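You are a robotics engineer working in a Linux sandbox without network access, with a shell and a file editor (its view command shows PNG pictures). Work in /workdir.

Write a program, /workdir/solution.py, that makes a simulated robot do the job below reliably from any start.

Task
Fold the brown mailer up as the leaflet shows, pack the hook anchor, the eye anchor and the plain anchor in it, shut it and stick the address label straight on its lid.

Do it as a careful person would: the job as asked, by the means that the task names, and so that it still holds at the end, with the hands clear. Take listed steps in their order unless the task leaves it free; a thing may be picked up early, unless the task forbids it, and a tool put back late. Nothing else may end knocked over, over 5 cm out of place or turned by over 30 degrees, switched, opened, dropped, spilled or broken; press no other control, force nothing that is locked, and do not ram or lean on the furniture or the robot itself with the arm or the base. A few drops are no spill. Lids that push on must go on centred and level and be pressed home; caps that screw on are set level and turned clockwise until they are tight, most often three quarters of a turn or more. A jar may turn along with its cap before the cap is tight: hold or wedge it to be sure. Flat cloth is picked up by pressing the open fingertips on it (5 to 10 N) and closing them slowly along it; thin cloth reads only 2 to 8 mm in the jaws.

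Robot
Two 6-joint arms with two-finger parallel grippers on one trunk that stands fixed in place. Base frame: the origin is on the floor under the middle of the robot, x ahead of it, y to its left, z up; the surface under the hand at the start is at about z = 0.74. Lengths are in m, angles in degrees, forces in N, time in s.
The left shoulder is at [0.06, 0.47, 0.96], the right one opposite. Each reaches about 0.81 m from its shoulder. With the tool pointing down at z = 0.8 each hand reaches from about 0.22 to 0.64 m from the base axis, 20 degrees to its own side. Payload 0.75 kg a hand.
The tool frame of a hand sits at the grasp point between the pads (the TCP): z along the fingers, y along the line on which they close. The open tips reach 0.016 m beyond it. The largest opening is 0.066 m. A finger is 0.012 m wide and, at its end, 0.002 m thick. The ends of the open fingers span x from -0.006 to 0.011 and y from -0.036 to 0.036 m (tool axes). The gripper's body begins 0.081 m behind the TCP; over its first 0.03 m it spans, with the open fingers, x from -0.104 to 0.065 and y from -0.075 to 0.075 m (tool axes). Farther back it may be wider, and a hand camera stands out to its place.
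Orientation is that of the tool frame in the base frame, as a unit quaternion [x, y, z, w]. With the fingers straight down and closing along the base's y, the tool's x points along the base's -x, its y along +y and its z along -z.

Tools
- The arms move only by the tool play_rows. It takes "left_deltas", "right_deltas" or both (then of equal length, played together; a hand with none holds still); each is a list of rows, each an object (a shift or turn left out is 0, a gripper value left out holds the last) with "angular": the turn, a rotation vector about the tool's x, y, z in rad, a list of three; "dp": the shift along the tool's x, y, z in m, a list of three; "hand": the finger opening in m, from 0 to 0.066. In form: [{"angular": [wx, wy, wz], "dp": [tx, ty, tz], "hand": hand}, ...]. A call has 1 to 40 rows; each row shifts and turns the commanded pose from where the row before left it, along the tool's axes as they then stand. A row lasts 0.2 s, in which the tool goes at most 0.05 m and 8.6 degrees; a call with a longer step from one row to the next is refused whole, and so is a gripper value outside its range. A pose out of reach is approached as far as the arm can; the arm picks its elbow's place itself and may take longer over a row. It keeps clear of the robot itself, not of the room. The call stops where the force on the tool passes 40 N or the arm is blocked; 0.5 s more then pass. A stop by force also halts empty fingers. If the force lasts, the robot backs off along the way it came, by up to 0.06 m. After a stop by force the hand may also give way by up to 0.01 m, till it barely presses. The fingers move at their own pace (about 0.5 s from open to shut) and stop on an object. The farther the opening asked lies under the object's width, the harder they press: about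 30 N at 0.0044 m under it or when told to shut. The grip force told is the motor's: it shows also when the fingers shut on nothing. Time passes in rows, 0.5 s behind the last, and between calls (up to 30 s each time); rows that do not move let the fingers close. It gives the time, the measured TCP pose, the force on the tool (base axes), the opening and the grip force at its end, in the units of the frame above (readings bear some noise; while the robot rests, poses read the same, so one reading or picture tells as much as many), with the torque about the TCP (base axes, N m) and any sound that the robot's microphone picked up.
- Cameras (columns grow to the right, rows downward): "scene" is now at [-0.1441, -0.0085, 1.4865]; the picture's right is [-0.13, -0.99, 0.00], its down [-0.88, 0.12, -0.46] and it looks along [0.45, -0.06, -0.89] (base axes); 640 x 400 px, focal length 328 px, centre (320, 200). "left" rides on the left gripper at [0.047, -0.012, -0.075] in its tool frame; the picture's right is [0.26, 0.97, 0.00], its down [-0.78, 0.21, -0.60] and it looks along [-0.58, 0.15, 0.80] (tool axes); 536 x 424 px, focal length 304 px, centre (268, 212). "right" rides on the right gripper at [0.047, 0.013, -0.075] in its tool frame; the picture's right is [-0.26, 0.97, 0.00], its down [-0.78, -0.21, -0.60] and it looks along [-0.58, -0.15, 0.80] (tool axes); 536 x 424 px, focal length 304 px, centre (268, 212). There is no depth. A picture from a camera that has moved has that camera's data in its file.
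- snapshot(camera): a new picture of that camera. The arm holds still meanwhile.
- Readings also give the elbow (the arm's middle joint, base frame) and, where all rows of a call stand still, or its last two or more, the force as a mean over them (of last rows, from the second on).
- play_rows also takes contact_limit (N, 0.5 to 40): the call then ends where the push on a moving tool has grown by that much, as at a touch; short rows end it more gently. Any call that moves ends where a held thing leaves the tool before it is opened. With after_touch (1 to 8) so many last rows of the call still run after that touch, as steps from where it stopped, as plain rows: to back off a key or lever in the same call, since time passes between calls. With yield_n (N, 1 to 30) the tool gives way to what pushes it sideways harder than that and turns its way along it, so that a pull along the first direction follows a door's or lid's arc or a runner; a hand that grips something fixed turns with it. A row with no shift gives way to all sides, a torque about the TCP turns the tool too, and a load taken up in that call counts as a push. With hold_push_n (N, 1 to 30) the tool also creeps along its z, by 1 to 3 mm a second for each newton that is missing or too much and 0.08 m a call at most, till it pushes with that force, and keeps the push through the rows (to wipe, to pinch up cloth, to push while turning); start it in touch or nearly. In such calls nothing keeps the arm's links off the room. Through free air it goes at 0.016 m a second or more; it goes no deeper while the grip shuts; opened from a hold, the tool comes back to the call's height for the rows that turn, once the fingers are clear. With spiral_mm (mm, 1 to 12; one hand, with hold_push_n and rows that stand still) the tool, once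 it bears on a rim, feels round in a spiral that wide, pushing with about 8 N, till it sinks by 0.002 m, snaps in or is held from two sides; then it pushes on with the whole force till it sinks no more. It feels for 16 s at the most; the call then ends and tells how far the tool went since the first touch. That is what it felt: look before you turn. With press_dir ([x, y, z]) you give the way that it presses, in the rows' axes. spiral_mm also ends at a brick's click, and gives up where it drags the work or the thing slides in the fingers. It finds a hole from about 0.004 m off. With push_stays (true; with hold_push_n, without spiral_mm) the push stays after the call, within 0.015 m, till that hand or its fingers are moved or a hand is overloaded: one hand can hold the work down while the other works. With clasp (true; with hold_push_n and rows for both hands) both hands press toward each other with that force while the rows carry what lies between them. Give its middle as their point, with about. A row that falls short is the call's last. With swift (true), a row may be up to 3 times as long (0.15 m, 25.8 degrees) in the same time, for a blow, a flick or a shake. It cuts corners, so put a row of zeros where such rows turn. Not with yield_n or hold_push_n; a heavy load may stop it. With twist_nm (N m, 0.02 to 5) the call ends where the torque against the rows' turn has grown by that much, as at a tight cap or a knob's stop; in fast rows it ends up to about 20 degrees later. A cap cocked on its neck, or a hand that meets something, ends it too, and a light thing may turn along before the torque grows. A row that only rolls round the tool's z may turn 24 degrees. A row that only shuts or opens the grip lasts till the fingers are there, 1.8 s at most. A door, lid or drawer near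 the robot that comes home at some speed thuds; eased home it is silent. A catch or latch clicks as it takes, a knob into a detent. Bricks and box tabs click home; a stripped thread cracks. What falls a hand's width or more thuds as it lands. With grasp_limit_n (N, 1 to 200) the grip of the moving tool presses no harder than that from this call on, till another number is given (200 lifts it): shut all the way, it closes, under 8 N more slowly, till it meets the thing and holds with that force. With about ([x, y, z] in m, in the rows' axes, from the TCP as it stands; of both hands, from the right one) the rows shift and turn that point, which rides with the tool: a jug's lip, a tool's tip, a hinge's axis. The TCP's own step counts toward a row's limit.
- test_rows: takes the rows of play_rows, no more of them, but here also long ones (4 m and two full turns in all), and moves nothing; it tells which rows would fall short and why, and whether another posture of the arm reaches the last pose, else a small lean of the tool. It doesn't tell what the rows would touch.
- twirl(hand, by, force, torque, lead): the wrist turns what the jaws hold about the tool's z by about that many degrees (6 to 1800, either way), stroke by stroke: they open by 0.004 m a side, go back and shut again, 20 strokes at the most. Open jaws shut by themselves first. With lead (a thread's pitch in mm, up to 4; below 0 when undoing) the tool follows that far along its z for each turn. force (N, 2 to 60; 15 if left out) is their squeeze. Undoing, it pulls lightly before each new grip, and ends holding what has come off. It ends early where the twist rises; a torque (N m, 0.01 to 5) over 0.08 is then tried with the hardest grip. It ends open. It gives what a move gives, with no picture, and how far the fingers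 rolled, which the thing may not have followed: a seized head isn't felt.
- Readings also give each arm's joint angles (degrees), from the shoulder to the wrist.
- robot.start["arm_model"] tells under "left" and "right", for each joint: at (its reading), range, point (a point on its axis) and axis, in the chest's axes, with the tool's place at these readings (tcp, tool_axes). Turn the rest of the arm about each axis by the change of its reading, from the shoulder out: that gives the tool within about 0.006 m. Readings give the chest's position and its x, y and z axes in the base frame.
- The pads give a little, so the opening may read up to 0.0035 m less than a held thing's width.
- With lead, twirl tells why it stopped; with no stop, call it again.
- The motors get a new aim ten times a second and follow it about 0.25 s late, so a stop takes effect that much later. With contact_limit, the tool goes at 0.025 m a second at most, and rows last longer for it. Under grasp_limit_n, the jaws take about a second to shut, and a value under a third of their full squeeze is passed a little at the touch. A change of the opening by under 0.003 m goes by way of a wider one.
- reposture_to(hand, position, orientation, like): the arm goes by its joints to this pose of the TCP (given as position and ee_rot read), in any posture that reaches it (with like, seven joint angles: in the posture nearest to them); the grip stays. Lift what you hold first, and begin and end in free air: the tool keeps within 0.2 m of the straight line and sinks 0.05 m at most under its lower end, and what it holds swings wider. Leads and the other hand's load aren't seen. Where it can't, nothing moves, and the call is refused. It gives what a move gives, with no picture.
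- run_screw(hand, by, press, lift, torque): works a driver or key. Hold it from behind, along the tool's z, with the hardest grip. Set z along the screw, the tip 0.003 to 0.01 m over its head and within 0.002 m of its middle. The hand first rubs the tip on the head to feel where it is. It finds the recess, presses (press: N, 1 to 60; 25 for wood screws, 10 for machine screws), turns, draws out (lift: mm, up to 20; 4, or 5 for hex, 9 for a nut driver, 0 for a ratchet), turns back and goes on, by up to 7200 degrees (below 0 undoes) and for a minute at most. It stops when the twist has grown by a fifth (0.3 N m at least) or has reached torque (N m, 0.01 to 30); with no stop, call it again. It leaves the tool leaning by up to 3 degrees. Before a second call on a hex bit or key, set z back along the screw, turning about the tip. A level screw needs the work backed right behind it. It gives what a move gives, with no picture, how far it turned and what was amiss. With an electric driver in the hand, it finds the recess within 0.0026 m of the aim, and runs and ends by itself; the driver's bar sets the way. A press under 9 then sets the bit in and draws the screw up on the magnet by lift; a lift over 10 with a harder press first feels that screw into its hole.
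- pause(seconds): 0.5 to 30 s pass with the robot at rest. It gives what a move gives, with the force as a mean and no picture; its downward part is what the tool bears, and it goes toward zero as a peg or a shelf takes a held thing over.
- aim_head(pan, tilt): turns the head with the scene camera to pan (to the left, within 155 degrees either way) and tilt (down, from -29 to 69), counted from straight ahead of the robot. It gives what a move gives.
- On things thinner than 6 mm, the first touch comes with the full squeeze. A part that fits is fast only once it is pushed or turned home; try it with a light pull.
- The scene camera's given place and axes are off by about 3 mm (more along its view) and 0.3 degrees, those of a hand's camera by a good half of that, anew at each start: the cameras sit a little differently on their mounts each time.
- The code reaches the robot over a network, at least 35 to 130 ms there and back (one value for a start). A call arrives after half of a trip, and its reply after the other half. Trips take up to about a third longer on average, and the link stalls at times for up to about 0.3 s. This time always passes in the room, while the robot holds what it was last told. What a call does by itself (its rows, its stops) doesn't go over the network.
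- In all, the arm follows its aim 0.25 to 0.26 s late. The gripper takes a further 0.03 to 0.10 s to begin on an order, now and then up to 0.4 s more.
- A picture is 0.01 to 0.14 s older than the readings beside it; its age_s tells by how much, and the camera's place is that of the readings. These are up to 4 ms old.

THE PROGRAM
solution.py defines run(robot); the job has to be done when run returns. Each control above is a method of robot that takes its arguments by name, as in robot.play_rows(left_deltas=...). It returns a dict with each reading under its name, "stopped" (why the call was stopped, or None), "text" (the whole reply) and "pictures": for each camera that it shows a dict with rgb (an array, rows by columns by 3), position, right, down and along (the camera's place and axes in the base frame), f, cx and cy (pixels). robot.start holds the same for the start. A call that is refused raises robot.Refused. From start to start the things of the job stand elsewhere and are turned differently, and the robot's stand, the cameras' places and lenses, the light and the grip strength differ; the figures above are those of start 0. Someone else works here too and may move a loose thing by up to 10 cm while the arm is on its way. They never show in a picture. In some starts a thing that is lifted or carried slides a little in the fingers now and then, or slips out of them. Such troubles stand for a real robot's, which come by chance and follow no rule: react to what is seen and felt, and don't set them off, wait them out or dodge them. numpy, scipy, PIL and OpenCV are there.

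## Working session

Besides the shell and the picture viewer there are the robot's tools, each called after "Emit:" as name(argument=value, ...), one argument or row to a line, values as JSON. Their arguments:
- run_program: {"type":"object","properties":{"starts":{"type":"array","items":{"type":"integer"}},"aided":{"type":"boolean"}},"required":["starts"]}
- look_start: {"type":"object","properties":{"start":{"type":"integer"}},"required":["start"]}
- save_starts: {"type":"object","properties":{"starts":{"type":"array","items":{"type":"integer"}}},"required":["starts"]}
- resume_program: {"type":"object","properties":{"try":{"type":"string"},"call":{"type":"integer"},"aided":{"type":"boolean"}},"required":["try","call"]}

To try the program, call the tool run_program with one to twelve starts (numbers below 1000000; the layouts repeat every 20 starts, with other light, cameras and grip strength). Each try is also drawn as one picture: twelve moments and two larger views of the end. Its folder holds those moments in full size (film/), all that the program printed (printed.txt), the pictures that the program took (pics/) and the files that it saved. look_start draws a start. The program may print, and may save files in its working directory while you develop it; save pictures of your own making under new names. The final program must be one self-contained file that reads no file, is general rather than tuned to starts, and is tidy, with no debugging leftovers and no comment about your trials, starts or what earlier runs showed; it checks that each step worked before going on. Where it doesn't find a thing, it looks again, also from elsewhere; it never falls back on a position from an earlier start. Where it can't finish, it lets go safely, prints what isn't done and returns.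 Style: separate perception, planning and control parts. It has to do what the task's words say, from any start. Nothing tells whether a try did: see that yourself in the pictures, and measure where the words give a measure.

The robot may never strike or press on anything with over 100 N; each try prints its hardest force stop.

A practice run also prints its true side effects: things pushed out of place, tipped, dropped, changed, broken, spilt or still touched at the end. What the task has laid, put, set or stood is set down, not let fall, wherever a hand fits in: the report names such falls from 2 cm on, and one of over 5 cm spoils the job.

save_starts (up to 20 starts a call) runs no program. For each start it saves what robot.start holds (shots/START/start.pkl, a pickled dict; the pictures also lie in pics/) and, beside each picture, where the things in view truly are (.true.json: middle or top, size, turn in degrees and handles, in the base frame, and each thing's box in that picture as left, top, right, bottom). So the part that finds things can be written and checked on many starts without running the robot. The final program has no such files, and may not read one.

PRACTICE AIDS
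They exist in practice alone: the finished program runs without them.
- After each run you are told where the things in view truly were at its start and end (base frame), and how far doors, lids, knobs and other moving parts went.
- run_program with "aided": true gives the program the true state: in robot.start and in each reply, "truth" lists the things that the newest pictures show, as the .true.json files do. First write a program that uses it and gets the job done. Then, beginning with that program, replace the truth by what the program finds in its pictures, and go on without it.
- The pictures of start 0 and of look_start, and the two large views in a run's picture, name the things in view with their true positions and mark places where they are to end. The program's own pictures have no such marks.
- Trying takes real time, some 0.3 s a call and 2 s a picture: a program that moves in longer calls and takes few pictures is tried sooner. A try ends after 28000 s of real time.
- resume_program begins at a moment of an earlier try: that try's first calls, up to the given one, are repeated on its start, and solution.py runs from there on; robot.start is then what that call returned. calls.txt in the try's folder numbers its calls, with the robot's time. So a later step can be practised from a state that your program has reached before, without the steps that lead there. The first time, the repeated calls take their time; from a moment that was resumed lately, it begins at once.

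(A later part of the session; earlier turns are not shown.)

```bash
cd /workdir; ls; wc -l src/*; cat mk.sh; cat src/a_geom.py
```

```text
dev
mk.sh
mont.py
old
pics
runs
shots
solution.py
src
start0
v
   294 src/a_geom.py
   424 src/b_percept.py
   131 src/b_things.py
   190 src/c_control.py
   445 src/c_plan.py
   513 src/z_dev.py
  1997 total
#!/bin/bash
cd /workdir; cat src/a_geom.py src/b_percept.py src/c_control.py src/z_dev.py - > solution.py
"""Folds a roll-end mailer, packs three anchors in it, shuts it and labels it.

Lengths are in mm and angles in degrees. The mailer's frame has its origin on the table
under the middle of the base, u (x) toward the lid, v (y) to the left and z up.
"""
import re
from collections import namedtuple

import cv2
import numpy as np
from scipy import ndimage
from scipy.optimize import least_squares, minimize
from scipy.spatial.transform import Rotation

# ======================================================================================
# Geometry
# ======================================================================================

U, V, Z = np.eye(3)
LEFT, RIGHT, SCENE = 1, -1, 0
HAND = {LEFT: 'left', RIGHT: 'right'}
TABLE = 740.0


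def vec(*values):
    return np.array(values, float)


def unit(v):
    return np.asarray(v, float) / np.linalg.norm(v)


def at_most(v, length):
    return v * min(1, length / max(np.linalg.norm(v), 1e-9))


def sin(angle):
    return np.sin(np.radians(angle))


def cos(angle):
    return np.cos(np.radians(angle))


def atan2(y, x):
    return np.degrees(np.arctan2(y, x))


def wrap(angle):
    return (angle + 180) % 360 - 180


def steps(start, end, most):
    """Evenly spaced values after start, up to and with end, at most `most` apart."""
    return np.linspace(start, end, max(1, int(np.ceil(abs(end - start) / most))) + 1)[1:]


def turn(axis, angle):
    """Rotation matrix about a unit axis."""
    cross = np.array([[0, -axis[2], axis[1]], [axis[2], 0, -axis[0]], [-axis[1], axis[0], 0]])
    return np.eye(3) + sin(angle) * cross + (1 - cos(angle)) * cross @ cross


def rotvec(matrix):
    return Rotation.from_matrix(matrix).as_rotvec()


def from_rotvec(vector):
    return Rotation.from_rotvec(vector).as_matrix()


class Pose(namedtuple('Pose', 'p R')):
    """A place and an orientation; also the map from that frame to its parent's."""

    def __matmul__(self, other):
        return Pose(self.p + self.R @ other.p, self.R @ other.R)

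    def __call__(self, points):
        return np.asarray(points, float) @ self.R.T + self.p

    @property
    def inv(self):
        return Pose(-self.R.T @ self.p, self.R.T)

    @property
    def yaw(self):
        return atan2(self.R[1, 0], self.R[0, 0])


WORLD = Pose(np.zeros(3), np.eye(3))


def planar(x, y, yaw=0, z=0):
    return Pose(vec(x, y, z), turn(Z, yaw))


def on_table(x, y, yaw=0, height=0):
    return planar(x, y, yaw, TABLE + height)


def hinged(point, axis, angle):
    """The motion that turns by angle about a line."""
    R = turn(axis, angle)
    return Pose(point - R @ point, R)


def between(a, b, share):
    return Pose(a.p + share * (b.p - a.p), a.R @ from_rotvec(share * rotvec(a.R.T @ b.R)))


def in_steps(poses, shift, spin):
    """Poses along a path, at most so many mm and degrees apart."""
    result = list(poses[:1])
    for a, b in zip(poses, poses[1:]):
        count = max(np.linalg.norm(b.p - a.p) / shift,
                    np.degrees(np.linalg.norm(rotvec(a.R.T @ b.R))) / spin, 1e-6)
        result += [between(a, b, share) for share in steps(0, 1, 1 / count)]
    return result


class Block(namedtuple('Block', 'pose half top')):
    """An upright box on the table: the pose of its middle, its half sides and its height."""

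    def distance(self, points):
        aside = (np.abs(self.pose.inv(points)[..., :2]) - self.half).max(-1)
        return np.maximum(aside, points[..., 2] - TABLE - self.top)


def tool(back, closing):
    """Hand orientation from the direction fingertip-to-wrist and the line of closing.

    The hand's camera lies on the side back x closing, its bulky housing opposite."""
    z = -unit(back)
    y = unit(closing - z * (closing @ z))
    return np.column_stack([np.cross(y, z), y, z])


def lean(toward, angle):
    """The vertical, leant by angle toward a level direction."""
    return cos(angle) * Z + sin(angle) * np.asarray(toward, float)


# ======================================================================================
# The arms' kinematics
# ======================================================================================

TIP = vec(3.6, 0, 16)                   # the shut fingertips, from the TCP in tool axes
UPPER_ARM, FOREARM, WRIST_TO_TCP = vec(59.55, 0, 300), 300.0, 200.0
JOINT_LOW, JOINT_HIGH = vec(-175, -104, 2, -175, -105, -175), vec(175, 70, 178, 175, 126, 175)


def shoulder(side):
    return vec(60, 470 * side, 960)


def chain(side, q):
    """Fingertip pose, and each joint's place and axis, at joint angles q."""
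    p, R, joints = shoulder(side), np.eye(3), []
    links = (0 * Z, UPPER_ARM, FOREARM * Z, 0 * Z, 0 * Z, WRIST_TO_TCP * Z + TIP)
    for axis, angle, link in zip((-side * Z, V, V, -side * Z, V, -side * Z), q, links):
        joints.append((p, R @ axis))
        R = R @ turn(axis, angle)
        p = p + R @ link
    return Pose(p, R), joints


def forward(side, q):
    return chain(side, q)[0]


def jacobian(side, q):
    """Fingertip shift per radian of each joint."""
    tip, joints = chain(side, q)
    return np.column_stack([np.cross(axis, tip.p - p) for p, axis in joints])


def postures(side, pose):
    """Joint angles for a fingertip pose, by the sign of the wrist's bend; none if too far."""
    wrist = pose(-TIP - WRIST_TO_TCP * Z) - shoulder(side)
    upper, kink = np.linalg.norm(UPPER_ARM), atan2(UPPER_ARM[0], UPPER_ARM[2])
    bend = (wrist @ wrist - upper ** 2 - FOREARM ** 2) / (2 * upper * FOREARM)
    if abs(bend) > 1:
        return {}
    bend = np.degrees(np.arccos(bend))
    yaw = atan2(wrist[1], wrist[0])
    lift = (atan2(np.hypot(*wrist[:2]), wrist[2]) - kink
            - atan2(FOREARM * sin(bend), upper + FOREARM * cos(bend)))
    M = (turn(Z, yaw) @ turn(V, lift + bend + kink)).T @ pose.R
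    q = vec(-side * yaw, lift, bend + kink, -side * atan2(M[1, 2], M[0, 2]),
            np.degrees(np.arccos(np.clip(M[2, 2], -1, 1))), -side * atan2(M[2, 1], -M[2, 0]))
    return {1: q, -1: wrap(q + vec(0, 0, 0, 180, -2 * q[4], 180))}


def allowed(q, margin=0):
    return q is not None and (q > JOINT_LOW + margin).all() and (q < JOINT_HIGH - margin).all()


def inverse(side, pose, near):
    """Joint angles for a fingertip pose, in the posture next to `near`; None if too far."""
    options = [near + wrap(q - near) for q in postures(side, pose).values()]
    return min(options, key=lambda q: np.abs(q - near).sum(), default=None)


def follow(side, q, poses, margin=0):
    """The joint angles after going straight through the poses; None if the arm can't."""
    for pose in in_steps(poses, 30, 8):
        last, q = q, inverse(side, pose, q)
        if not allowed(q, margin) or np.abs(q - last).max() > 35:
            return None
    return q


def hand_points(gap):
    """Points all over a hand, from its fingertips."""
    slices = [(-5 - 0.36 * s, 5 + 0.36 * s, gap / 2 + 2 + 0.46 * s, s) for s in range(0, 61, 12)]
    slices += [(-34, 25, 75, 92), (-34, 25, 75, 122), (-106, -30, 35, 100), (-106, -30, 35, 150),
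               (25, 60, 25, 80), (-34, 30, 45, 170)]
    return np.array([(x, y, -s) for low, high, half, s in slices
                     for x in np.linspace(low, high, 3) for y in np.linspace(-half, half, 5)])


# ======================================================================================
# The mailer
# ======================================================================================

CARD = 3.0
WALL_U, EAR_V, SIDE_V, WING_V = 56.5, 95.0, 98.3, 87.0     # creases of the flat blank
TOP_V, INNER_V, INNER_END = 156.5, 163.2, 218.5
LID_U, FLAP_U, FLAP_END = 114.6, 223.7, 275.5
FRONT, BACK = -1, 1
WALLS = {FRONT: 'front', BACK: 'back'}

Panel = namedtuple('Panel', 'parent point axis outline')


def build_panels():
    """Every panel's parent, crease and outline (u, v) in the flat blank, parents first."""
    panels = {}

    def add(name, parent, point, outward, outline):
        panels[name] = Panel(parent, vec(*point, CARD / 2), np.cross(outward, Z),
                             np.array(outline, float))

    def mirrored(half):
        return half + [(u, -v) for u, v in reversed(half)]

    add('base', None, (0, 0), U, mirrored([(-WALL_U, SIDE_V), (WALL_U, SIDE_V)]))
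    add('front', 'base', (-WALL_U, 0), -U, mirrored(
        [(-104, 0.1), (-107, 7.5), (-LID_U, 10.5), (-LID_U, EAR_V), (-WALL_U, EAR_V)]))
    add('back', 'base', (WALL_U, 0), U, mirrored([(WALL_U, EAR_V), (LID_U, EAR_V)]))
    add('lid', 'back', (LID_U, 0), U, mirrored([(LID_U, WING_V), (FLAP_U, WING_V)]))
    add('flap', 'lid', (FLAP_U, 0), U, mirrored(
        [(FLAP_U, 82), (253.5, 82), (262, 80.3), (269, 75.5), (273.8, 68.5), (FLAP_END, 60)]))
    ear = [(59, EAR_V), (59, 144), (63, 148), (96.5, 148), (110.5, 123), (112.5, EAR_V)]
    wing = [(118, WING_V), (121, 100), (128, 111), (140, 123), (152, 131), (163, 135.5),
            (200, 135.5), (216, WING_V)]
    for side in (LEFT, RIGHT):
        def strip(v0, half0, v1, half1):
            return [(-half0, side * v0), (-half1, side * v1), (half1, side * v1),
                    (half0, side * v0)]

        for end, wall in WALLS.items():
            add(('ear', end, side), wall, (0, side * EAR_V), side * V,
                [(end * u, side * v) for u, v in ear])
        add(('wing', side), 'lid', (0, side * WING_V), side * V, [(u, side * v) for u, v in wing])
        add(('outer', side), 'base', (0, side * SIDE_V), side * V,
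            strip(SIDE_V, 57.5, TOP_V, 57.5))
        add(('top', side), ('outer', side), (0, side * TOP_V), side * V,
            strip(TOP_V, 57.5, INNER_V, 54))
        add(('inner', side), ('top', side), (0, side * INNER_V), side * V,
            strip(INNER_V, 54, INNER_END, 52))
    return panels


PANELS = build_panels()
NAMES = list(PANELS)


def lineage(name):
    """A panel and those by which it hangs on the base."""
    return [] if name is None else [name] + lineage(PANELS[name].parent)


def fold(angles):
    """For each panel, the motion from the flat blank to where these angles put it."""
    places = {}
    for name, panel in PANELS.items():
        places[name] = (places.get(panel.parent, WORLD)
                        @ hinged(panel.point, panel.axis, angles.get(name, 0)))
    return places


def folded(name, angles):
    return fold(angles)[name]
```

```bash
cd /workdir; cat src/b_percept.py
```

```text
# ======================================================================================
# Perception: pictures, and the mailer in them
# ======================================================================================

class View:
    """A picture with its camera, whose pose is in the base frame."""

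    def __init__(self, picture):
        axes = np.column_stack([picture[key] for key in ('right', 'down', 'along')])
        self.pose = Pose(1000 * vec(*picture['position']), Rotation.from_matrix(axes).as_matrix())
        self.f, self.centre = picture['f'], vec(picture['cx'], picture['cy']) - 0.5
        self.rgb = np.asarray(picture['rgb'])[..., :3].astype(np.float32)
        log = np.log(self.rgb + 6)
        self.light = log.mean(2)
        self.warmth = log[..., 0] - log[..., 2]
        smooth, tint = (cv2.GaussianBlur(x, (0, 0), 1) for x in (self.rgb, self.warmth))
        dark = smooth.max(2) < 75
        black = dark & (tint < np.percentile(tint[dark], 35) + 0.3) if dark.any() else dark
        black = cv2.morphologyEx(black.astype(np.uint8), cv2.MORPH_OPEN, np.ones((4, 4)))
        self.robot = cv2.dilate(black, np.ones((7, 7))).astype(np.float32)

    def pixels(self, points):
        """Pixels of points given in the camera's frame."""
        return points[..., :2] / np.maximum(points[..., 2:], 1) * self.f + self.centre

    def project(self, points):
        return self.pixels(self.pose.inv(points))

    def rays(self, pixels):
        pixels = np.asarray(pixels, float)
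        rays = np.concatenate([(pixels - self.centre) / self.f, np.ones_like(pixels[..., :1])], -1)
        return rays @ self.pose.R.T

    def cast(self, pixels, height):
        """Where the rays through pixels meet a level plane."""
        rays = self.rays(pixels)
        return self.pose.p + rays * (height - self.pose.p[2]) / rays[..., 2:]

    @staticmethod
    def sample(image, pixels, outside=np.nan):
        flat = pixels.reshape(len(pixels), -1, 2).astype(np.float32)
        values = cv2.remap(np.asarray(image, np.float32), flat[..., 0], flat[..., 1],
                           cv2.INTER_LINEAR, borderValue=(outside,) * 4)
        return values.reshape(pixels.shape[:-1] + image.shape[2:])


def build_marks():
    """The lines of each panel: (start, end, whether it is the panel's crease)."""
    marks = {name: [] for name in PANELS}
    for name, panel in PANELS.items():
        creases = [other for key, other in PANELS.items() if name in (key, other.parent)
                   and other.parent is not None]
        outline = np.c_[panel.outline, np.full(len(panel.outline), CARD / 2)]
        if np.cross(outline, np.roll(outline, -1, 0))[:, 2].sum() < 0:
            outline = outline[::-1]
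        for a, b in zip(outline, np.roll(outline, -1, 0)):
            on = [c for c in creases
                  if np.abs(np.cross(np.array([a, b]) - c.point, c.axis)).max() < 0.1]
            if not on or on[0] is panel:
                marks[name].append((a, b, bool(on)))
    return marks


MARKS = build_marks()


def within(outline, points, margin):
    """Which points lie inside a convex outline, or within margin of it."""
    hull = cv2.convexHull(outline.astype(np.float32))[:, 0]
    sides = np.roll(hull, -1, 0) - hull
    normals = sides[:, ::-1] * [1, -1] / np.linalg.norm(sides, axis=1, keepdims=True)
    return ((points[:, None, :2] - hull) * normals).sum(2).max(1) < margin


class Sketch:
    """Short pieces of the mailer's lines that a camera sees; `seen` is the mailer's pose
    in the camera's frame."""

    def __init__(self, view, seen, angles, panels=NAMES):
        self.pitch = np.clip(7000 / np.linalg.norm(seen.p), 8, 14)
        eye, places = seen.inv.p, fold(angles)
        rows = [row for name in panels for mark in MARKS[name]
                for row in self.cut(view, seen @ places[name], name, angles.get(name, 0), *mark)]
        self.count = len(rows)
        if rows:
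            self.owner, self.beside, self.flat, self.along, self.scored = map(np.array, zip(*rows))
            shown = ~self.hidden(self.place(self.flat, angles), eye, places)
            for key in ('owner', 'beside', 'flat', 'along', 'scored'):
                setattr(self, key, getattr(self, key)[shown])
            self.count = int(shown.sum())

    def cut(self, view, seen, name, angle, a, b, crease):
        """The pieces of one line, moved out to where it shows on the thick card."""
        along, sight = unit(b - a), seen.inv.p - (a + b) / 2
        outward, offset = np.cross(along, Z), np.sign(sight[2]) * Z
        if crease and angle > 12:
            inside = turn(PANELS[name].axis, -angle / 2) @ Z
            hollow = min(sight[2], sight @ turn(PANELS[name].axis, -angle) @ Z) > 0
            offset = inside / max(cos(angle / 2), 0.5) if hollow else -1.2 * inside
        elif abs(sight[2]) < 0.08 * np.linalg.norm(sight) and sight @ outward < 0:
            return []
        dense = np.linspace(a, b, int(np.linalg.norm(b - a)) + 2) + CARD / 2 * offset
        local = seen(dense)
        pixels = view.pixels(local)
        walked = np.r_[0, np.cumsum(np.linalg.norm(np.diff(pixels, axis=0), axis=1))]
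        count = min(int(walked[-1] / self.pitch + 0.6), len(dense))
        middles = np.searchsorted(walked, (np.arange(count) + 0.5) * walked[-1] / max(count, 1))
        beside = NAMES.index(PANELS[name].parent if crease else name)
        return [(NAMES.index(name), beside, dense[i], along, crease and angle <= 12)
                for i in np.unique(middles)
                if local[i, 2] > 30 and (np.abs(pixels[i] / view.centre - 1) < 1).all()]

    def hidden(self, points, eye, places):
        result = np.zeros(len(points), bool)
        for index, name in enumerate(NAMES):
            p, e = (places[name].inv(x) - CARD / 2 * Z for x in (points, eye))
            crosses = (p[:, 2] * e[2] < 0) & (self.owner != index) & (self.beside != index)
            p = p[crosses]
            result[crosses] |= within(PANELS[name].outline,
                                      p + (e - p) * p[:, 2:] / (p[:, 2:] - e[2]), 1.5)
        return result

    def place(self, flat, angles):
        points, places = np.empty_like(flat), fold(angles)
        for index in np.unique(self.owner):
            points[self.owner == index] = places[NAMES[index]](flat[self.owner == index])
        return points


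def saturated(x):
    return x ** 2 / (1 + x ** 2)


class Probes(Sketch):
    """A sketch with the lines that the picture shows within `reach` pixels of each piece."""

    MOST_LINES = 10

    def __init__(self, view, seen, angles, reach, panels=NAMES):
        super().__init__(view, seen, angles, panels)
        self.view = view
        if not self.count:
            return

        def pixels(flat):
            return view.pixels(seen(self.place(flat, angles)))

        self.origin = pixels(self.flat)
        tangent = pixels(self.flat + 0.5 * self.along) - self.origin
        tangent /= np.linalg.norm(tangent, axis=1, keepdims=True)
        self.normal = tangent @ [[0, 1], [-1, 0]]
        outward = pixels(self.flat + np.cross(self.along, Z)) - self.origin
        self.normal *= np.where((outward * self.normal).sum(1) < 0, -1, 1)[:, None]
        rim = pixels(self.flat * [1, 1, -1] + CARD * Z) - self.origin
        shows_rim = ((rim * self.normal).sum(1) > 1.5) & (self.owner == self.beside)
        self.noise = np.hypot(0.8, 0.6 * view.f / seen(self.place(self.flat, angles))[:, 2])
        self.across = np.arange(-reach - 6, reach + 6.1, 0.5)
        grid = (self.origin[:, None, None] + self.across[:, None, None] * self.normal[:, None, None]
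                + np.linspace(-0.43, 0.43, 7)[:, None] * self.pitch * tangent[:, None, None])
        self.free = ndimage.minimum_filter1d(view.sample(view.robot, grid, 1).max(2) < 0.5, 5, 1)
        strength = self.respond(grid, shows_rim) * self.free
        best = np.argsort(-strength, 1)[:, :self.MOST_LINES]
        self.offsets, self.strength = self.across[best], np.take_along_axis(strength, best, 1)

    def respond(self, grid, shows_rim):
        """0 to 1 across each piece: how much it looks like a scored line, or like an edge."""
        light, warmth = (self.view.sample(image, grid, 0).mean(2)
                         for image in (self.view.light, self.view.warmth))
        scale = self.pitch / 14
        line = (ndimage.gaussian_filter1d(light, 7 * scale, 1)
                - ndimage.gaussian_filter1d(light, 2 * scale, 1))
        step, tint = (ndimage.gaussian_filter1d(x, 2.2 * scale, 1, order=1) for x in (light, warmth))
        step = np.where(shows_rim[:, None] & (step > 0), 0, step)
        raw = np.where(self.scored[:, None], line / 0.02, np.hypot(step / 0.012, tint / 0.010))
        return ((raw == ndimage.maximum_filter1d(raw, 5, 1)) & (raw > 0.3)) * saturated(raw)

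    def shifts(self, seen, angles):
        """How far each piece lies from where it was probed, across its line."""
        pixels = self.view.pixels(seen(self.place(self.flat, angles)))
        return ((pixels - self.origin) * self.normal).sum(1)

    def nearness(self, shifts, spread):
        return self.strength * np.exp(-0.5 * ((self.offsets - shifts[..., None]) / spread[:, None]) ** 2)

    def scores(self, shifts, slack=1.2):
        """How well each piece lies on a line; NaN where the picture can't tell."""
        index = np.clip(np.searchsorted(self.across, shifts), 0, len(self.across) - 1)
        return np.where(self.free[np.arange(self.count), index],
                        self.nearness(shifts, slack * self.noise).max(-1), np.nan)


def nudged(pose, x):
    """A pose shifted by x[:3] and turned by x[3:6] in its own axes."""
    return pose @ Pose(x[:3], from_rotvec(np.radians(x[3:6])))


def slope(function, x, h=0.01):
    base = function(x)
    return np.column_stack([(function(x + h * e) - base) / h for e in np.eye(len(x))])


CHANCE = 0.3        # the score of a piece that lies anywhere
Fit = namedtuple('Fit', 'x information score pieces merit')


def found(fit):
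    return fit.score > 0.55 and fit.merit > 5


def track(view, seen, angles, prior, loose=(), panels=NAMES):
    """Fits the mailer to a picture: a nudge of `seen`, then changes of the loose creases.

    `prior` is the covariance of these. Many guesses drawn from it are let settle on the
    lines near them; the best one is probed anew."""
    def state(x):
        changed = {name: angles.get(name, 0) + d for name, d in zip(loose, x[6:])}
        return nudged(seen, x), {**angles, **changed}

    x, stiffness, random = np.zeros(len(prior)), np.linalg.inv(prior), np.random.default_rng(0)
    for reach, count, share in ((60, 150, 1.2), (20, 40, 0.3), (6, 1, 0)):
        probes = Probes(view, *state(x), reach, panels)
        if probes.count < 6:
            return Fit(x, 0 * prior, 0, 0, 0)
        J = slope(lambda y: probes.shifts(*state(y)), x)
        guesses = x + random.multivariate_normal(0 * x, share ** 2 * prior, count)
        guesses[0] = x
        for blur in np.geomspace(reach / 7, 0.3, 9):
            spread = np.hypot(blur, probes.noise)
            near = probes.nearness((guesses - x) @ J.T, spread)
            total = near.sum(2)
            aim = (near * probes.offsets).sum(2) / np.maximum(total, 1e-9) + J @ x
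            weighted = J.T * (total / (total + 0.15) / (1.3 * spread) ** 2)[:, None]
            information = weighted @ J
            guesses = np.linalg.solve(information + stiffness, weighted @ aim[..., None])[..., 0]
        scores = probes.scores((guesses - x) @ J.T)
        merits = np.nansum(scores - CHANCE, 1) - 0.4 * (guesses @ stiffness * guesses).sum(1)
        best = np.argmax(merits)
        x = guesses[best]
    pieces = int(np.isfinite(scores[best]).sum())
    return Fit(x, information[best], np.nansum(scores[best]) / max(pieces, 1), pieces, merits[best])


def scan(view, seen, angles, name, panels):
    """The angle at which a crease puts these panels best on the picture's lines, or None."""
    merits = {}
    for angle in range(-15, 146, 5):
        probes = Probes(view, seen, {**angles, name: angle}, 10, panels)
        if probes.count:
            scores = probes.scores(np.zeros(probes.count), 2)
            merits[angle] = np.nansum(scores - 1.4 * CHANCE)
    best = max(merits, key=merits.get, default=None)
    return best if merits and merits[best] > 1.2 else None


def line_maps(view, count):
    """For `count` directions, how near each pixel is to a line that runs that way."""
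    maps = []
    y, x = np.mgrid[-7:8, -7:8]
    for angle in np.arange(count) * 180 / count:
        along, across = x * cos(angle) + y * sin(angle), y * cos(angle) - x * sin(angle)
        narrow, wide = (np.exp(-(along / 3) ** 2 / 2 - (across / s) ** 2 / 2) for s in (0.7, 2))
        narrow, wide = narrow / narrow.sum(), wide / wide.sum()
        line = cv2.filter2D(view.light, -1, wide - narrow)
        step = cv2.filter2D(view.light, -1, narrow * across)
        maps.append(saturated(np.hypot(np.maximum(line, 0) / 0.015, step / 0.025)))
    maps = np.array(maps)
    maps = np.maximum(maps - maps.mean(0), 0)
    maps = [cv2.GaussianBlur(cv2.dilate(m, np.ones((3, 3))), (0, 0), 0.8) for m in maps]
    return [(m - cv2.GaussianBlur(m, (0, 0), 6)) * (1 - view.robot) for m in maps]


def sweep(view, around, angles, reach, spin, panels, count=4):
    """The likeliest places of the mailer within `reach` mm and `spin` degrees of one."""
    maps, rated = line_maps(view, 12), []
    shifts = np.mgrid[-reach:reach + 1:8, -reach:reach + 1:8, 0:1].reshape(3, -1).T
    for yaw in np.arange(-spin, spin + 1, 5):
        place = around @ planar(0, 0, yaw)
        sketch = Sketch(view, view.pose.inv @ place, angles, panels)
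        points = place(sketch.place(sketch.flat, angles))
        tangent = (view.project(place(sketch.place(sketch.flat + sketch.along, angles)))
                   - view.project(points))
        ways = np.round(atan2(tangent[:, 1], tangent[:, 0]) / 180 * len(maps)) % len(maps)
        total = sum(view.sample(maps[int(way)], view.project(shifts[:, None] + points[ways == way]),
                                0).sum(1) for way in np.unique(ways))
        rated.append((total.max(), Pose(place.p + shifts[np.argmax(total)], place.R)))
    return [place for _, place in sorted(rated, key=lambda item: -item[0])[:count]]


def nominal_mount(side):
    """A hand camera's pose from the fingertips."""
    axes = [[0.2563 * side, 0.9666, 0], [-0.7754, 0.2059 * side, -0.597],
            [-0.577, 0.1528 * side, 0.8023]]
    return Pose(vec(43.6, -12.45 * side, -91.5), Rotation.from_matrix(np.transpose(axes)).as_matrix())


FINGER_OUTLINE = np.array([[6.8, 40.4, -11.5], [5.1, 32.9, 0.5], [-4.95, 32.6, -0.2],
                           [-9.65, 33.95, -12.2]])


def measure_mount(view, side):
    """Where a hand camera truly sits, from the outline of the open fingertips."""
    nominal = nominal_mount(side)
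    light = cv2.GaussianBlur(np.exp(view.light), (0, 0), 1.2)

    def misfit(shift):
        total = 0
        for flip in (1, -1):
            corners = view.pixels(Pose(nominal.p + shift, nominal.R).inv(FINGER_OUTLINE * [1, flip, 1]))
            for a, b in zip(corners, corners[1:]):
                normal = unit(b - a) @ [[0, 1], [-1, 0]]
                normal *= np.sign((a - corners.mean(0)) @ normal)
                line = np.linspace(a, b, 9)[1:-1]
                outer, inner = view.sample(light, np.array([line + normal, line - normal]), 0)
                total += np.mean(outer - inner)
        return 0.2 * shift @ shift - total

    guesses = np.mgrid[-3:4:1.5, -3:4:1.5, -3:4:3].reshape(3, -1).T
    best = minimize(misfit, min(guesses, key=misfit) + 0.3, method='Powell', options={'xtol': 0.01})
    return Pose(nominal.p + best.x, nominal.R)


UNKNOWN = 90


class Belief:
    """A Kalman filter over both arms' joint offsets, the mailer's place (x, y, z, yaw) and
    the error of the scene camera's pose; and the angles of the mailer's creases."""

    OFFSETS = {LEFT: slice(0, 6), RIGHT: slice(6, 12), SCENE: slice(16, 22)}

    def __init__(self):
        self.x = np.r_[np.zeros(14), TABLE, np.zeros(7)]
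        self.P = np.diag(np.r_[[0.6, 0.6, 0.6, 2.5, 2, 3] * 2, 0, 0, 2, 0, 3, 3, 5, [0.3] * 3] ** 2)
        self.mount = {side: nominal_mount(side) for side in HAND}
        self.angles = dict.fromkeys(NAMES, 0.0)
        self.doubts = dict.fromkeys(NAMES, 0.0)

    def offsets(self, side):
        return self.x[self.OFFSETS[side]].copy()

    @staticmethod
    def place_of(x):
        return Pose(x[12:15].copy(), turn(Z, x[15]))

    @property
    def place(self):
        return self.place_of(self.x)

    def put(self, pose, shift, spin):
        """The mailer is about at this pose, give or take so many mm and degrees."""
        self.x[[12, 13, 15]] = pose.p[0], pose.p[1], pose.yaw
        self.P[[12, 13, 15], [12, 13, 15]] += vec(shift, shift, spin) ** 2

    def doubt(self, shift, spin):
        self.put(self.place, shift, spin)

    def camera(self, side, reading, x=None):
        """A camera's true pose, from its arm's joint angles or the scene camera's read pose."""
        offsets = (self.x if x is None else x)[self.OFFSETS[side]]
        if side == SCENE:
            return nudged(reading, offsets)
        return forward(side, reading + offsets) @ self.mount[side]

    def expect(self, name, angle, doubt):
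        """A crease is about at this angle; with a doubt of UNKNOWN it may be anywhere."""
        self.angles[name], self.doubts[name] = angle, doubt

    def known(self):
        """The panels whose places are known."""
        return [name for name in NAMES if all(self.doubts[n] < UNKNOWN for n in lineage(name))]

    def see(self, view, side, reading):
        """Takes in a picture; tells whether the mailer is found in it."""
        if not self.fit(view, side, reading):
            return False
        seen, before = self.camera(side, reading).inv @ self.place, self.known()
        for name in NAMES:
            if self.doubts[name] == UNKNOWN and PANELS[name].parent in self.known():
                self.doubts[name] = 4
                angle = scan(view, seen, self.angles, name,
                             [other for other in self.known() if name in lineage(other)])
                self.expect(name, *((self.angles[name], UNKNOWN) if angle is None else (angle, 4)))
        return self.known() == before or self.fit(view, side, reading)

    def fit(self, view, side, reading):
        loose = [name for name in self.known() if self.doubts[name] > 1]
        P = self.P.copy()
        if side != SCENE:
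            joints = np.arange(len(P))[self.OFFSETS[side]]
            P[joints, joints] += vec(0.05, 0.06, 0.06, 0.15, 0.12, 0.15) ** 2
        seen = self.camera(side, reading).inv @ self.place

        def nudge(x):
            change = seen.inv @ self.camera(side, reading, x).inv @ self.place_of(x)
            return np.r_[change.p, np.degrees(rotvec(change.R))]

        H = slope(nudge, self.x)
        prior = np.diag(np.r_[np.zeros(6), [self.doubts[name] for name in loose]] ** 2)
        prior[:6, :6] = H @ P @ H.T + np.diag([0.1] * 3 + [0.01] * 3)
        fit = track(view, seen, self.angles, prior, loose, self.known())
        if not found(fit):
            return False
        gain = P @ H.T @ np.linalg.inv(prior[:6, :6])
        after = np.linalg.inv(np.linalg.inv(prior) + fit.information)
        self.x = self.x + gain @ fit.x[:6]
        self.P = P - gain @ (prior - after)[:6, :6] @ gain.T
        for name, change, variance in zip(loose, fit.x[6:], np.diag(after)[6:]):
            self.expect(name, self.angles[name] + change, np.sqrt(variance))
        return True

    def search(self, view, around, reach, spin):
        """Looks for the mailer all around a pose, in the scene camera's picture."""
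        reading, view.pose = view.pose, self.camera(SCENE, view.pose)
        fits = [(track(view, view.pose.inv @ place, self.angles, np.diag(vec(6, 6, 2, 0.3, 0.3, 3) ** 2),
                       panels=self.known()), place)
                for place in sweep(view, around, self.angles, reach, spin, self.known())]
        fit, place = max(fits, key=lambda pair: pair[0].merit)
        view.pose = reading
        if not found(fit):
            return False
        self.put(nudged(place, fit.x), 8, 3)
        return self.see(view, SCENE, reading)
```

```bash
cd /workdir; cat src/b_things.py; cat src/c_control.py
```

```text
# ======================================================================================
# Perception: the tray, the anchors and the label
# ======================================================================================

def ramp(x, low, high):
    return np.clip((x - low) / (high - low), 0, 1).astype(np.float32)


class Colours:
    """How much each pixel looks like one material or another, with the wood as reference."""

    def __init__(self, view):
        log = np.log(cv2.GaussianBlur(view.rgb, (0, 0), 0.6) + 6)
        warmth, green, light = log @ [1, 0, -1], log @ [-0.65, 1, -0.35], log @ [0, 1, 0]
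        wood = (warmth > 0.2) & (warmth < 0.85) & (light > np.log(70)) & (np.abs(green) < 0.08)
        wood = wood if wood.any() else light > 0
        warmth, green, light = (x - np.median(x[wood]) for x in (warmth, green, light))
        neutral = ramp(-warmth, 0.15, 0.35) * (1 - ramp(-warmth, 1.1, 1.3))
        self.orange = ramp(warmth, 0.25, 0.45) * ramp(-green, 0.02, 0.07)
        self.brass = ramp(green, -0.09, 0.1) * ramp(warmth, -0.3, -0.1) * ramp(light, -1.8, -1.4)
        self.silver = neutral * ramp(light, -0.85, -0.55)
        self.white = neutral * ramp(light, -0.15, 0.15)
        self.dark = neutral * ramp(-light, 0.2, 0.5)


def block(x, y, x0, x1, half):
    return (x > x0) & (x < x1) & (np.abs(y) < half)


def bolt(x, y):
    """An anchor without ring, about the point where it is gripped; its head lies along x."""
    return block(x, y, -33, 27, 7) | block(x, y, 27, 38, 10) | block(x, y, 38, 48, 5)


def ringed_bolt(x, y):
    return bolt(x, y) | (np.abs(np.hypot(x - 65, y) - 14.5) < 4)


def label(x, y):
    """The label about its middle; its free end on the feeder lies along -x."""
    return block(x, y, -40, 40, 27.5)


def feeder_top(x, y):
    return block(x, y, -16, 102, 60)


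Anchor = namedtuple('Anchor', 'name metal shape length')
ANCHORS = (Anchor('hook', 'brass', ringed_bolt, 116), Anchor('eye', 'silver', ringed_bolt, 116),
           Anchor('plain', 'silver', bolt, 80))
GRIP = 33.0             # from an anchor's tip to where it is gripped
FEEDER_TOP, TRAY_RIM = 75.0, 16.0


def pattern(shape, step, ground=None):
    """Weights on a grid: 1 in all on a shape, -1 in all on its ground or else around it."""
    cells = np.arange(-round(120 / step), round(120 / step) + 1) * step
    x, y = np.meshgrid(cells, cells, indexing='ij')
    on = shape(x, y)
    distance = ndimage.distance_transform_edt(~on) * step
    off = ground(x, y) & ~on if ground else (distance > 0) & (distance < 7)
    weights = on / on.sum() - off / off.sum()
    rows, columns = (np.flatnonzero(weights.any(axis)) for axis in (1, 0))
    return (weights[rows[0]:rows[-1] + 1, columns[0]:columns[-1] + 1].astype(np.float32),
            cells[[rows[0], columns[0]]])


def match(view, evidence, weights, around, reach, turns, step):
    """The best fit of a pattern in the plane of `around`, and its score."""
    weights, corner = weights
    slack, best = int(reach / step), (-np.inf, around)
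    cells = [corner[k] + step * np.arange(-slack, weights.shape[k] + slack) for k in (0, 1)]
    grid = np.stack(np.meshgrid(*cells, [0], indexing='ij'), -1)[:, :, 0]
    for angle in turns:
        frame = around @ planar(0, 0, angle)
        image = view.sample(evidence, view.project(frame(grid)), 0)
        _, score, _, (j, i) = cv2.minMaxLoc(cv2.matchTemplate(image, weights, cv2.TM_CCORR))
        if score > best[0]:
            best = score, Pose(frame(step * vec(i - slack, j - slack, 0)), frame.R)
    return best


def spot(view, evidence, shape, around, reach, spin, ground=None):
    """Finds a flat shape within `reach` mm and `spin` degrees of a pose: (score, pose)."""
    _, rough = match(view, evidence, pattern(shape, 3, ground), around, reach,
                     np.arange(-spin, spin + 1, 6), 3)
    return match(view, evidence, pattern(shape, 0.75, ground), rough, 5, np.arange(-6, 6.1, 0.75), 0.75)


def find_tray(view):
    """The block that the tray takes up."""
    orange = cv2.morphologyEx((Colours(view).orange > 0.5).astype(np.uint8), cv2.MORPH_CLOSE,
                              np.ones((5, 5)))
    outlines, _ = cv2.findContours(orange, cv2.RETR_EXTERNAL, cv2.CHAIN_APPROX_SIMPLE)
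    if not outlines:
        return None
    corners = view.cast(max(outlines, key=cv2.contourArea)[:, 0], TABLE + 12)[:, :2]
    middle, size, yaw = cv2.minAreaRect(corners.astype(np.float32))
    if min(size) < 140 or max(size) > 280:
        return None
    return Block(on_table(*middle, yaw), vec(*size) / 2, TRAY_RIM)


def find_feeder(view, around=on_table(420, 0, 0, FEEDER_TOP), reach=450, spin=180):
    """The pose of the label on its feeder."""
    colours = Colours(view)
    score, pose = spot(view, colours.white - colours.dark, label, around, reach, spin, feeder_top)
    return pose if score > 1.2 else None


def find_anchor(view, anchor, around, reach, shun=()):
    """How sure an anchor is, and its pose: on the level of `around`, not in a shunned block."""
    evidence = getattr(Colours(view), anchor.metal)
    width = int(42 * view.f / np.linalg.norm(around.p - view.pose.p))
    evidence = cv2.morphologyEx(evidence, cv2.MORPH_TOPHAT, np.ones((width, width)))
    points = view.cast(np.indices(evidence.shape)[::-1].transpose(1, 2, 0), around.p[2])
    allowed = np.linalg.norm(points - around.p, axis=2) < reach + 85
    for place in shun:
        allowed &= place.distance(points) > 0
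    score, pose = spot(view, evidence * allowed, anchor.shape, around, reach, 180)
    return score, spot(view, evidence, bolt, pose, 3, 6)[1]


def find_label(view, planes, reach, spin):
    """The label's pose in the one of these planes where it fits best; None if in none."""
    white = Colours(view).white
    score, pose = max((spot(view, white, label, plane, reach, spin) for plane in planes),
                      key=lambda found: found[0])
    return pose if score > 0.55 else None


# ======================================================================================
# Control
# ======================================================================================

class Failed(Exception):
    """A step of the job could not be done."""


JOINT_LAG = vec(0.40, 0.60, 0.58, 0.25, 0.2, 0.4)       # degrees lost to friction
JOINT_STIFFNESS = vec(48, 265, 240, 10.4, 37, 10.4)     # N m per radian


class Arm:
    """What is known of one arm; makes the rows that bring it to true poses."""

    def __init__(self, side, reading):
        self.side, self.name = side, HAND[side]
        self.offsets = np.zeros(6)      # true joint angles less the read ones
        self.bias = np.zeros(6)         # commanded lead that makes up for sag
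        self.update(reading)
        self.gap = self.width
        self.resync()

    def update(self, reading):
        name = self.name
        self.read = Pose(1000 * vec(*reading[name + '_position']),
                         Rotation.from_quat(reading[name + '_ee_rot']).as_matrix())
        self.width = 1000 * reading[name + '_width']
        self.felt = vec(*reading[name + '_ft_force'])
        q = np.delete(reading[name + '_joint angles'], 2)
        J = jacobian(self.side, q) * np.pi / 180
        self.q = q + np.linalg.pinv(J) @ (self.read(TIP) - forward(self.side, q).p)

    def resync(self):
        """After a stop, the arm has sagged from the pose that it took as its command."""
        self.command = forward(self.side, self.q + self.bias) @ Pose(-TIP, np.eye(3))
        self.goal, self.q_goal = self.pose, self.q
        self.slack, self.force = np.zeros(6), np.zeros(3)

    def calibrate(self, offsets):
        self.offsets = offsets
        self.goal = forward(self.side, self.q_goal + offsets)

    @property
    def pose(self):
        return forward(self.side, self.q + self.offsets)

    def row_to(self, goal, gap, force):
        q = inverse(self.side, goal, self.q_goal)
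        if not allowed(q):
            raise Failed(f'a pose is out of the {self.name} arm\'s reach')
        q = q - self.offsets
        self.slack = np.clip(self.slack + (q - self.q_goal) / 0.08, -1, 1)
        if force.any() and np.allclose(q, self.q_goal):
            self.slack *= 0.3
        push = np.degrees(jacobian(self.side, q).T @ force / 1000 / JOINT_STIFFNESS)
        command = (forward(self.side, q + JOINT_LAG * self.slack + self.bias + push)
                   @ Pose(-TIP, np.eye(3)))
        step = self.command.inv @ command
        shift, spin = at_most(step.p, 49), at_most(rotvec(step.R), np.radians(8.5))
        self.command = self.command @ Pose(shift, from_rotvec(spin))
        self.goal, self.q_goal, self.gap, self.force = goal, q, gap, force
        return {'dp': (shift / 1000).tolist(), 'angular': spin.tolist(), 'hand': gap / 1000}

    def learn(self):
        """Leads the joints by what they still lack, and takes up their friction that way."""
        if not self.force.any():
            lack = self.q_goal - self.q
            self.bias = self.bias + 0.7 * lack
            self.slack = np.where(np.abs(lack) > 0.2 * JOINT_LAG, np.sign(lack), self.slack)


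class Arms:
    """Moves the hands along way points given in a frame of choice."""

    SPEED, TURN_RATE, FORCE_RATE, MOST_ROWS = 35.0, 6.5, 6.0, 40

    def __init__(self, robot):
        self.robot = robot
        self.arm = {side: Arm(side, robot.start) for side in HAND}
        self.frame = WORLD
        self.clicks = 0

    def at(self, side):
        """Where the fingertips are, by the readings."""
        return self.frame.inv @ self.arm[side].pose

    def goal(self, side):
        return self.frame.inv @ self.arm[side].goal

    def take(self, reply):
        for arm in self.arm.values():
            arm.update(reply)
        self.clicks += reply['text'].count('click')
        return reply

    def wait(self, seconds):
        self.take(self.robot.pause(seconds=seconds))

    def spelled_out(self, side, ways, count):
        """`count` way points with nothing left out, in the base frame."""
        arm, frame = self.arm[side], self.frame
        path = [Way(*arm.goal, arm.gap, None, arm.force)]
        for way in (list(ways) + [Way()] * count)[:count]:
            last = path[-1]
            path.append(Way(last.p if way.p is None else frame(way.p),
                            last.R if way.R is None else frame.R @ way.R,
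                            last.gap if way.gap is None else way.gap, way.speed or self.SPEED,
                            last.force if way.force is None else frame.R @ way.force))
        return path[1:]

    def rows(self, legs):
        """The rows that bring each hand to its next way point, all in the same time."""
        starts, count = {}, 1
        for side, way in legs.items():
            arm = self.arm[side]
            spin = rotvec(arm.goal.R.T @ way.R)
            starts[side] = arm.goal, spin, arm.gap, arm.force
            count = max(count, np.linalg.norm(way.p - arm.goal.p) / way.speed,
                        np.degrees(np.linalg.norm(spin)) / self.TURN_RATE,
                        np.linalg.norm(way.force - arm.force) / self.FORCE_RATE)
        rows = []
        for share in steps(0, 1, 1 / (count - 1e-6)):
            rows.append({})
            for side, (pose, spin, gap, force) in starts.items():
                way = legs[side]
                goal = Pose(pose.p + share * (way.p - pose.p), pose.R @ from_rotvec(share * spin))
                rows[-1][side] = self.arm[side].row_to(goal, gap + share * (way.gap - gap),
                                                       force + share * (way.force - force))
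        return rows

    def send(self, legs, **options):
        """Plays the legs. Gives None, or why they were stopped and in which leg."""
        rows = [(index, row) for index, leg in enumerate(legs) for row in self.rows(leg)]
        for first in range(0, len(rows), self.MOST_ROWS):
            batch = rows[first:first + self.MOST_ROWS]
            deltas = {HAND[side] + '_deltas': [row[side] for _, row in batch] for side in legs[0]}
            reply = self.take(self.robot.play_rows(**deltas, **options))
            if reply['stopped']:
                number = re.search(r'row (\d+)', reply['stopped'])
                index, row = batch[min(int(number[1]) if number else 1, len(batch)) - 1]
                for side, arm in self.arm.items():
                    arm.resync()
                    arm.gap = 1000 * row[side]['hand'] if side in row else arm.gap
                return reply['stopped'], index
        return None

    def play(self, paths, learn=False, carrying=False, **options):
        """Plays way points for one or both hands together. Tells whether all were played.

        Card that slides out from between the fingers stops a call; that is played on."""
        count = max(map(len, paths.values()))
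        pressing = [side for side, arm in self.arm.items() if arm.force.any()]
        full = {side: self.spelled_out(side, paths.get(side, ()), count)
                for side in {*paths, *pressing}}
        sides, first = list(paths), 0
        for _ in range(8):
            stop = self.send([{side: full[side][i] for side in sides} for i in range(first, count)],
                             **options)
            if stop is None:
                for side in paths if learn else ():
                    self.arm[side].learn()
                return True
            if carrying or 'left the tool' not in stop[0]:
                break
            sides, first = list(full), first + stop[1]
        return False

    def move(self, side, *ways, **options):
        return self.play({side: ways}, **options)

    def reposture(self, side, q):
        """Goes by the joints to these true joint angles."""
        arm = self.arm[side]
        tcp = forward(side, q - arm.offsets) @ Pose(-TIP, np.eye(3))
        self.take(self.robot.reposture_to(
            hand=arm.name, position=(tcp.p / 1000).tolist(),
            orientation=Rotation.from_matrix(tcp.R).as_quat().tolist(),
            like=np.insert(q - arm.offsets, 2, 0).tolist()))
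        arm.bias[3:] = 0
        arm.resync()
        arm.command = tcp

    def can_go(self, side, *poses, wrist=None):
        """Whether a hand can go straight through poses, ending with this bend of the wrist."""
        arm = self.arm[side]
        q = follow(side, arm.q_goal + arm.offsets, [arm.goal] + [self.frame @ pose for pose in poses])
        return q is not None and wrist in (None, np.sign(q[4]))
```

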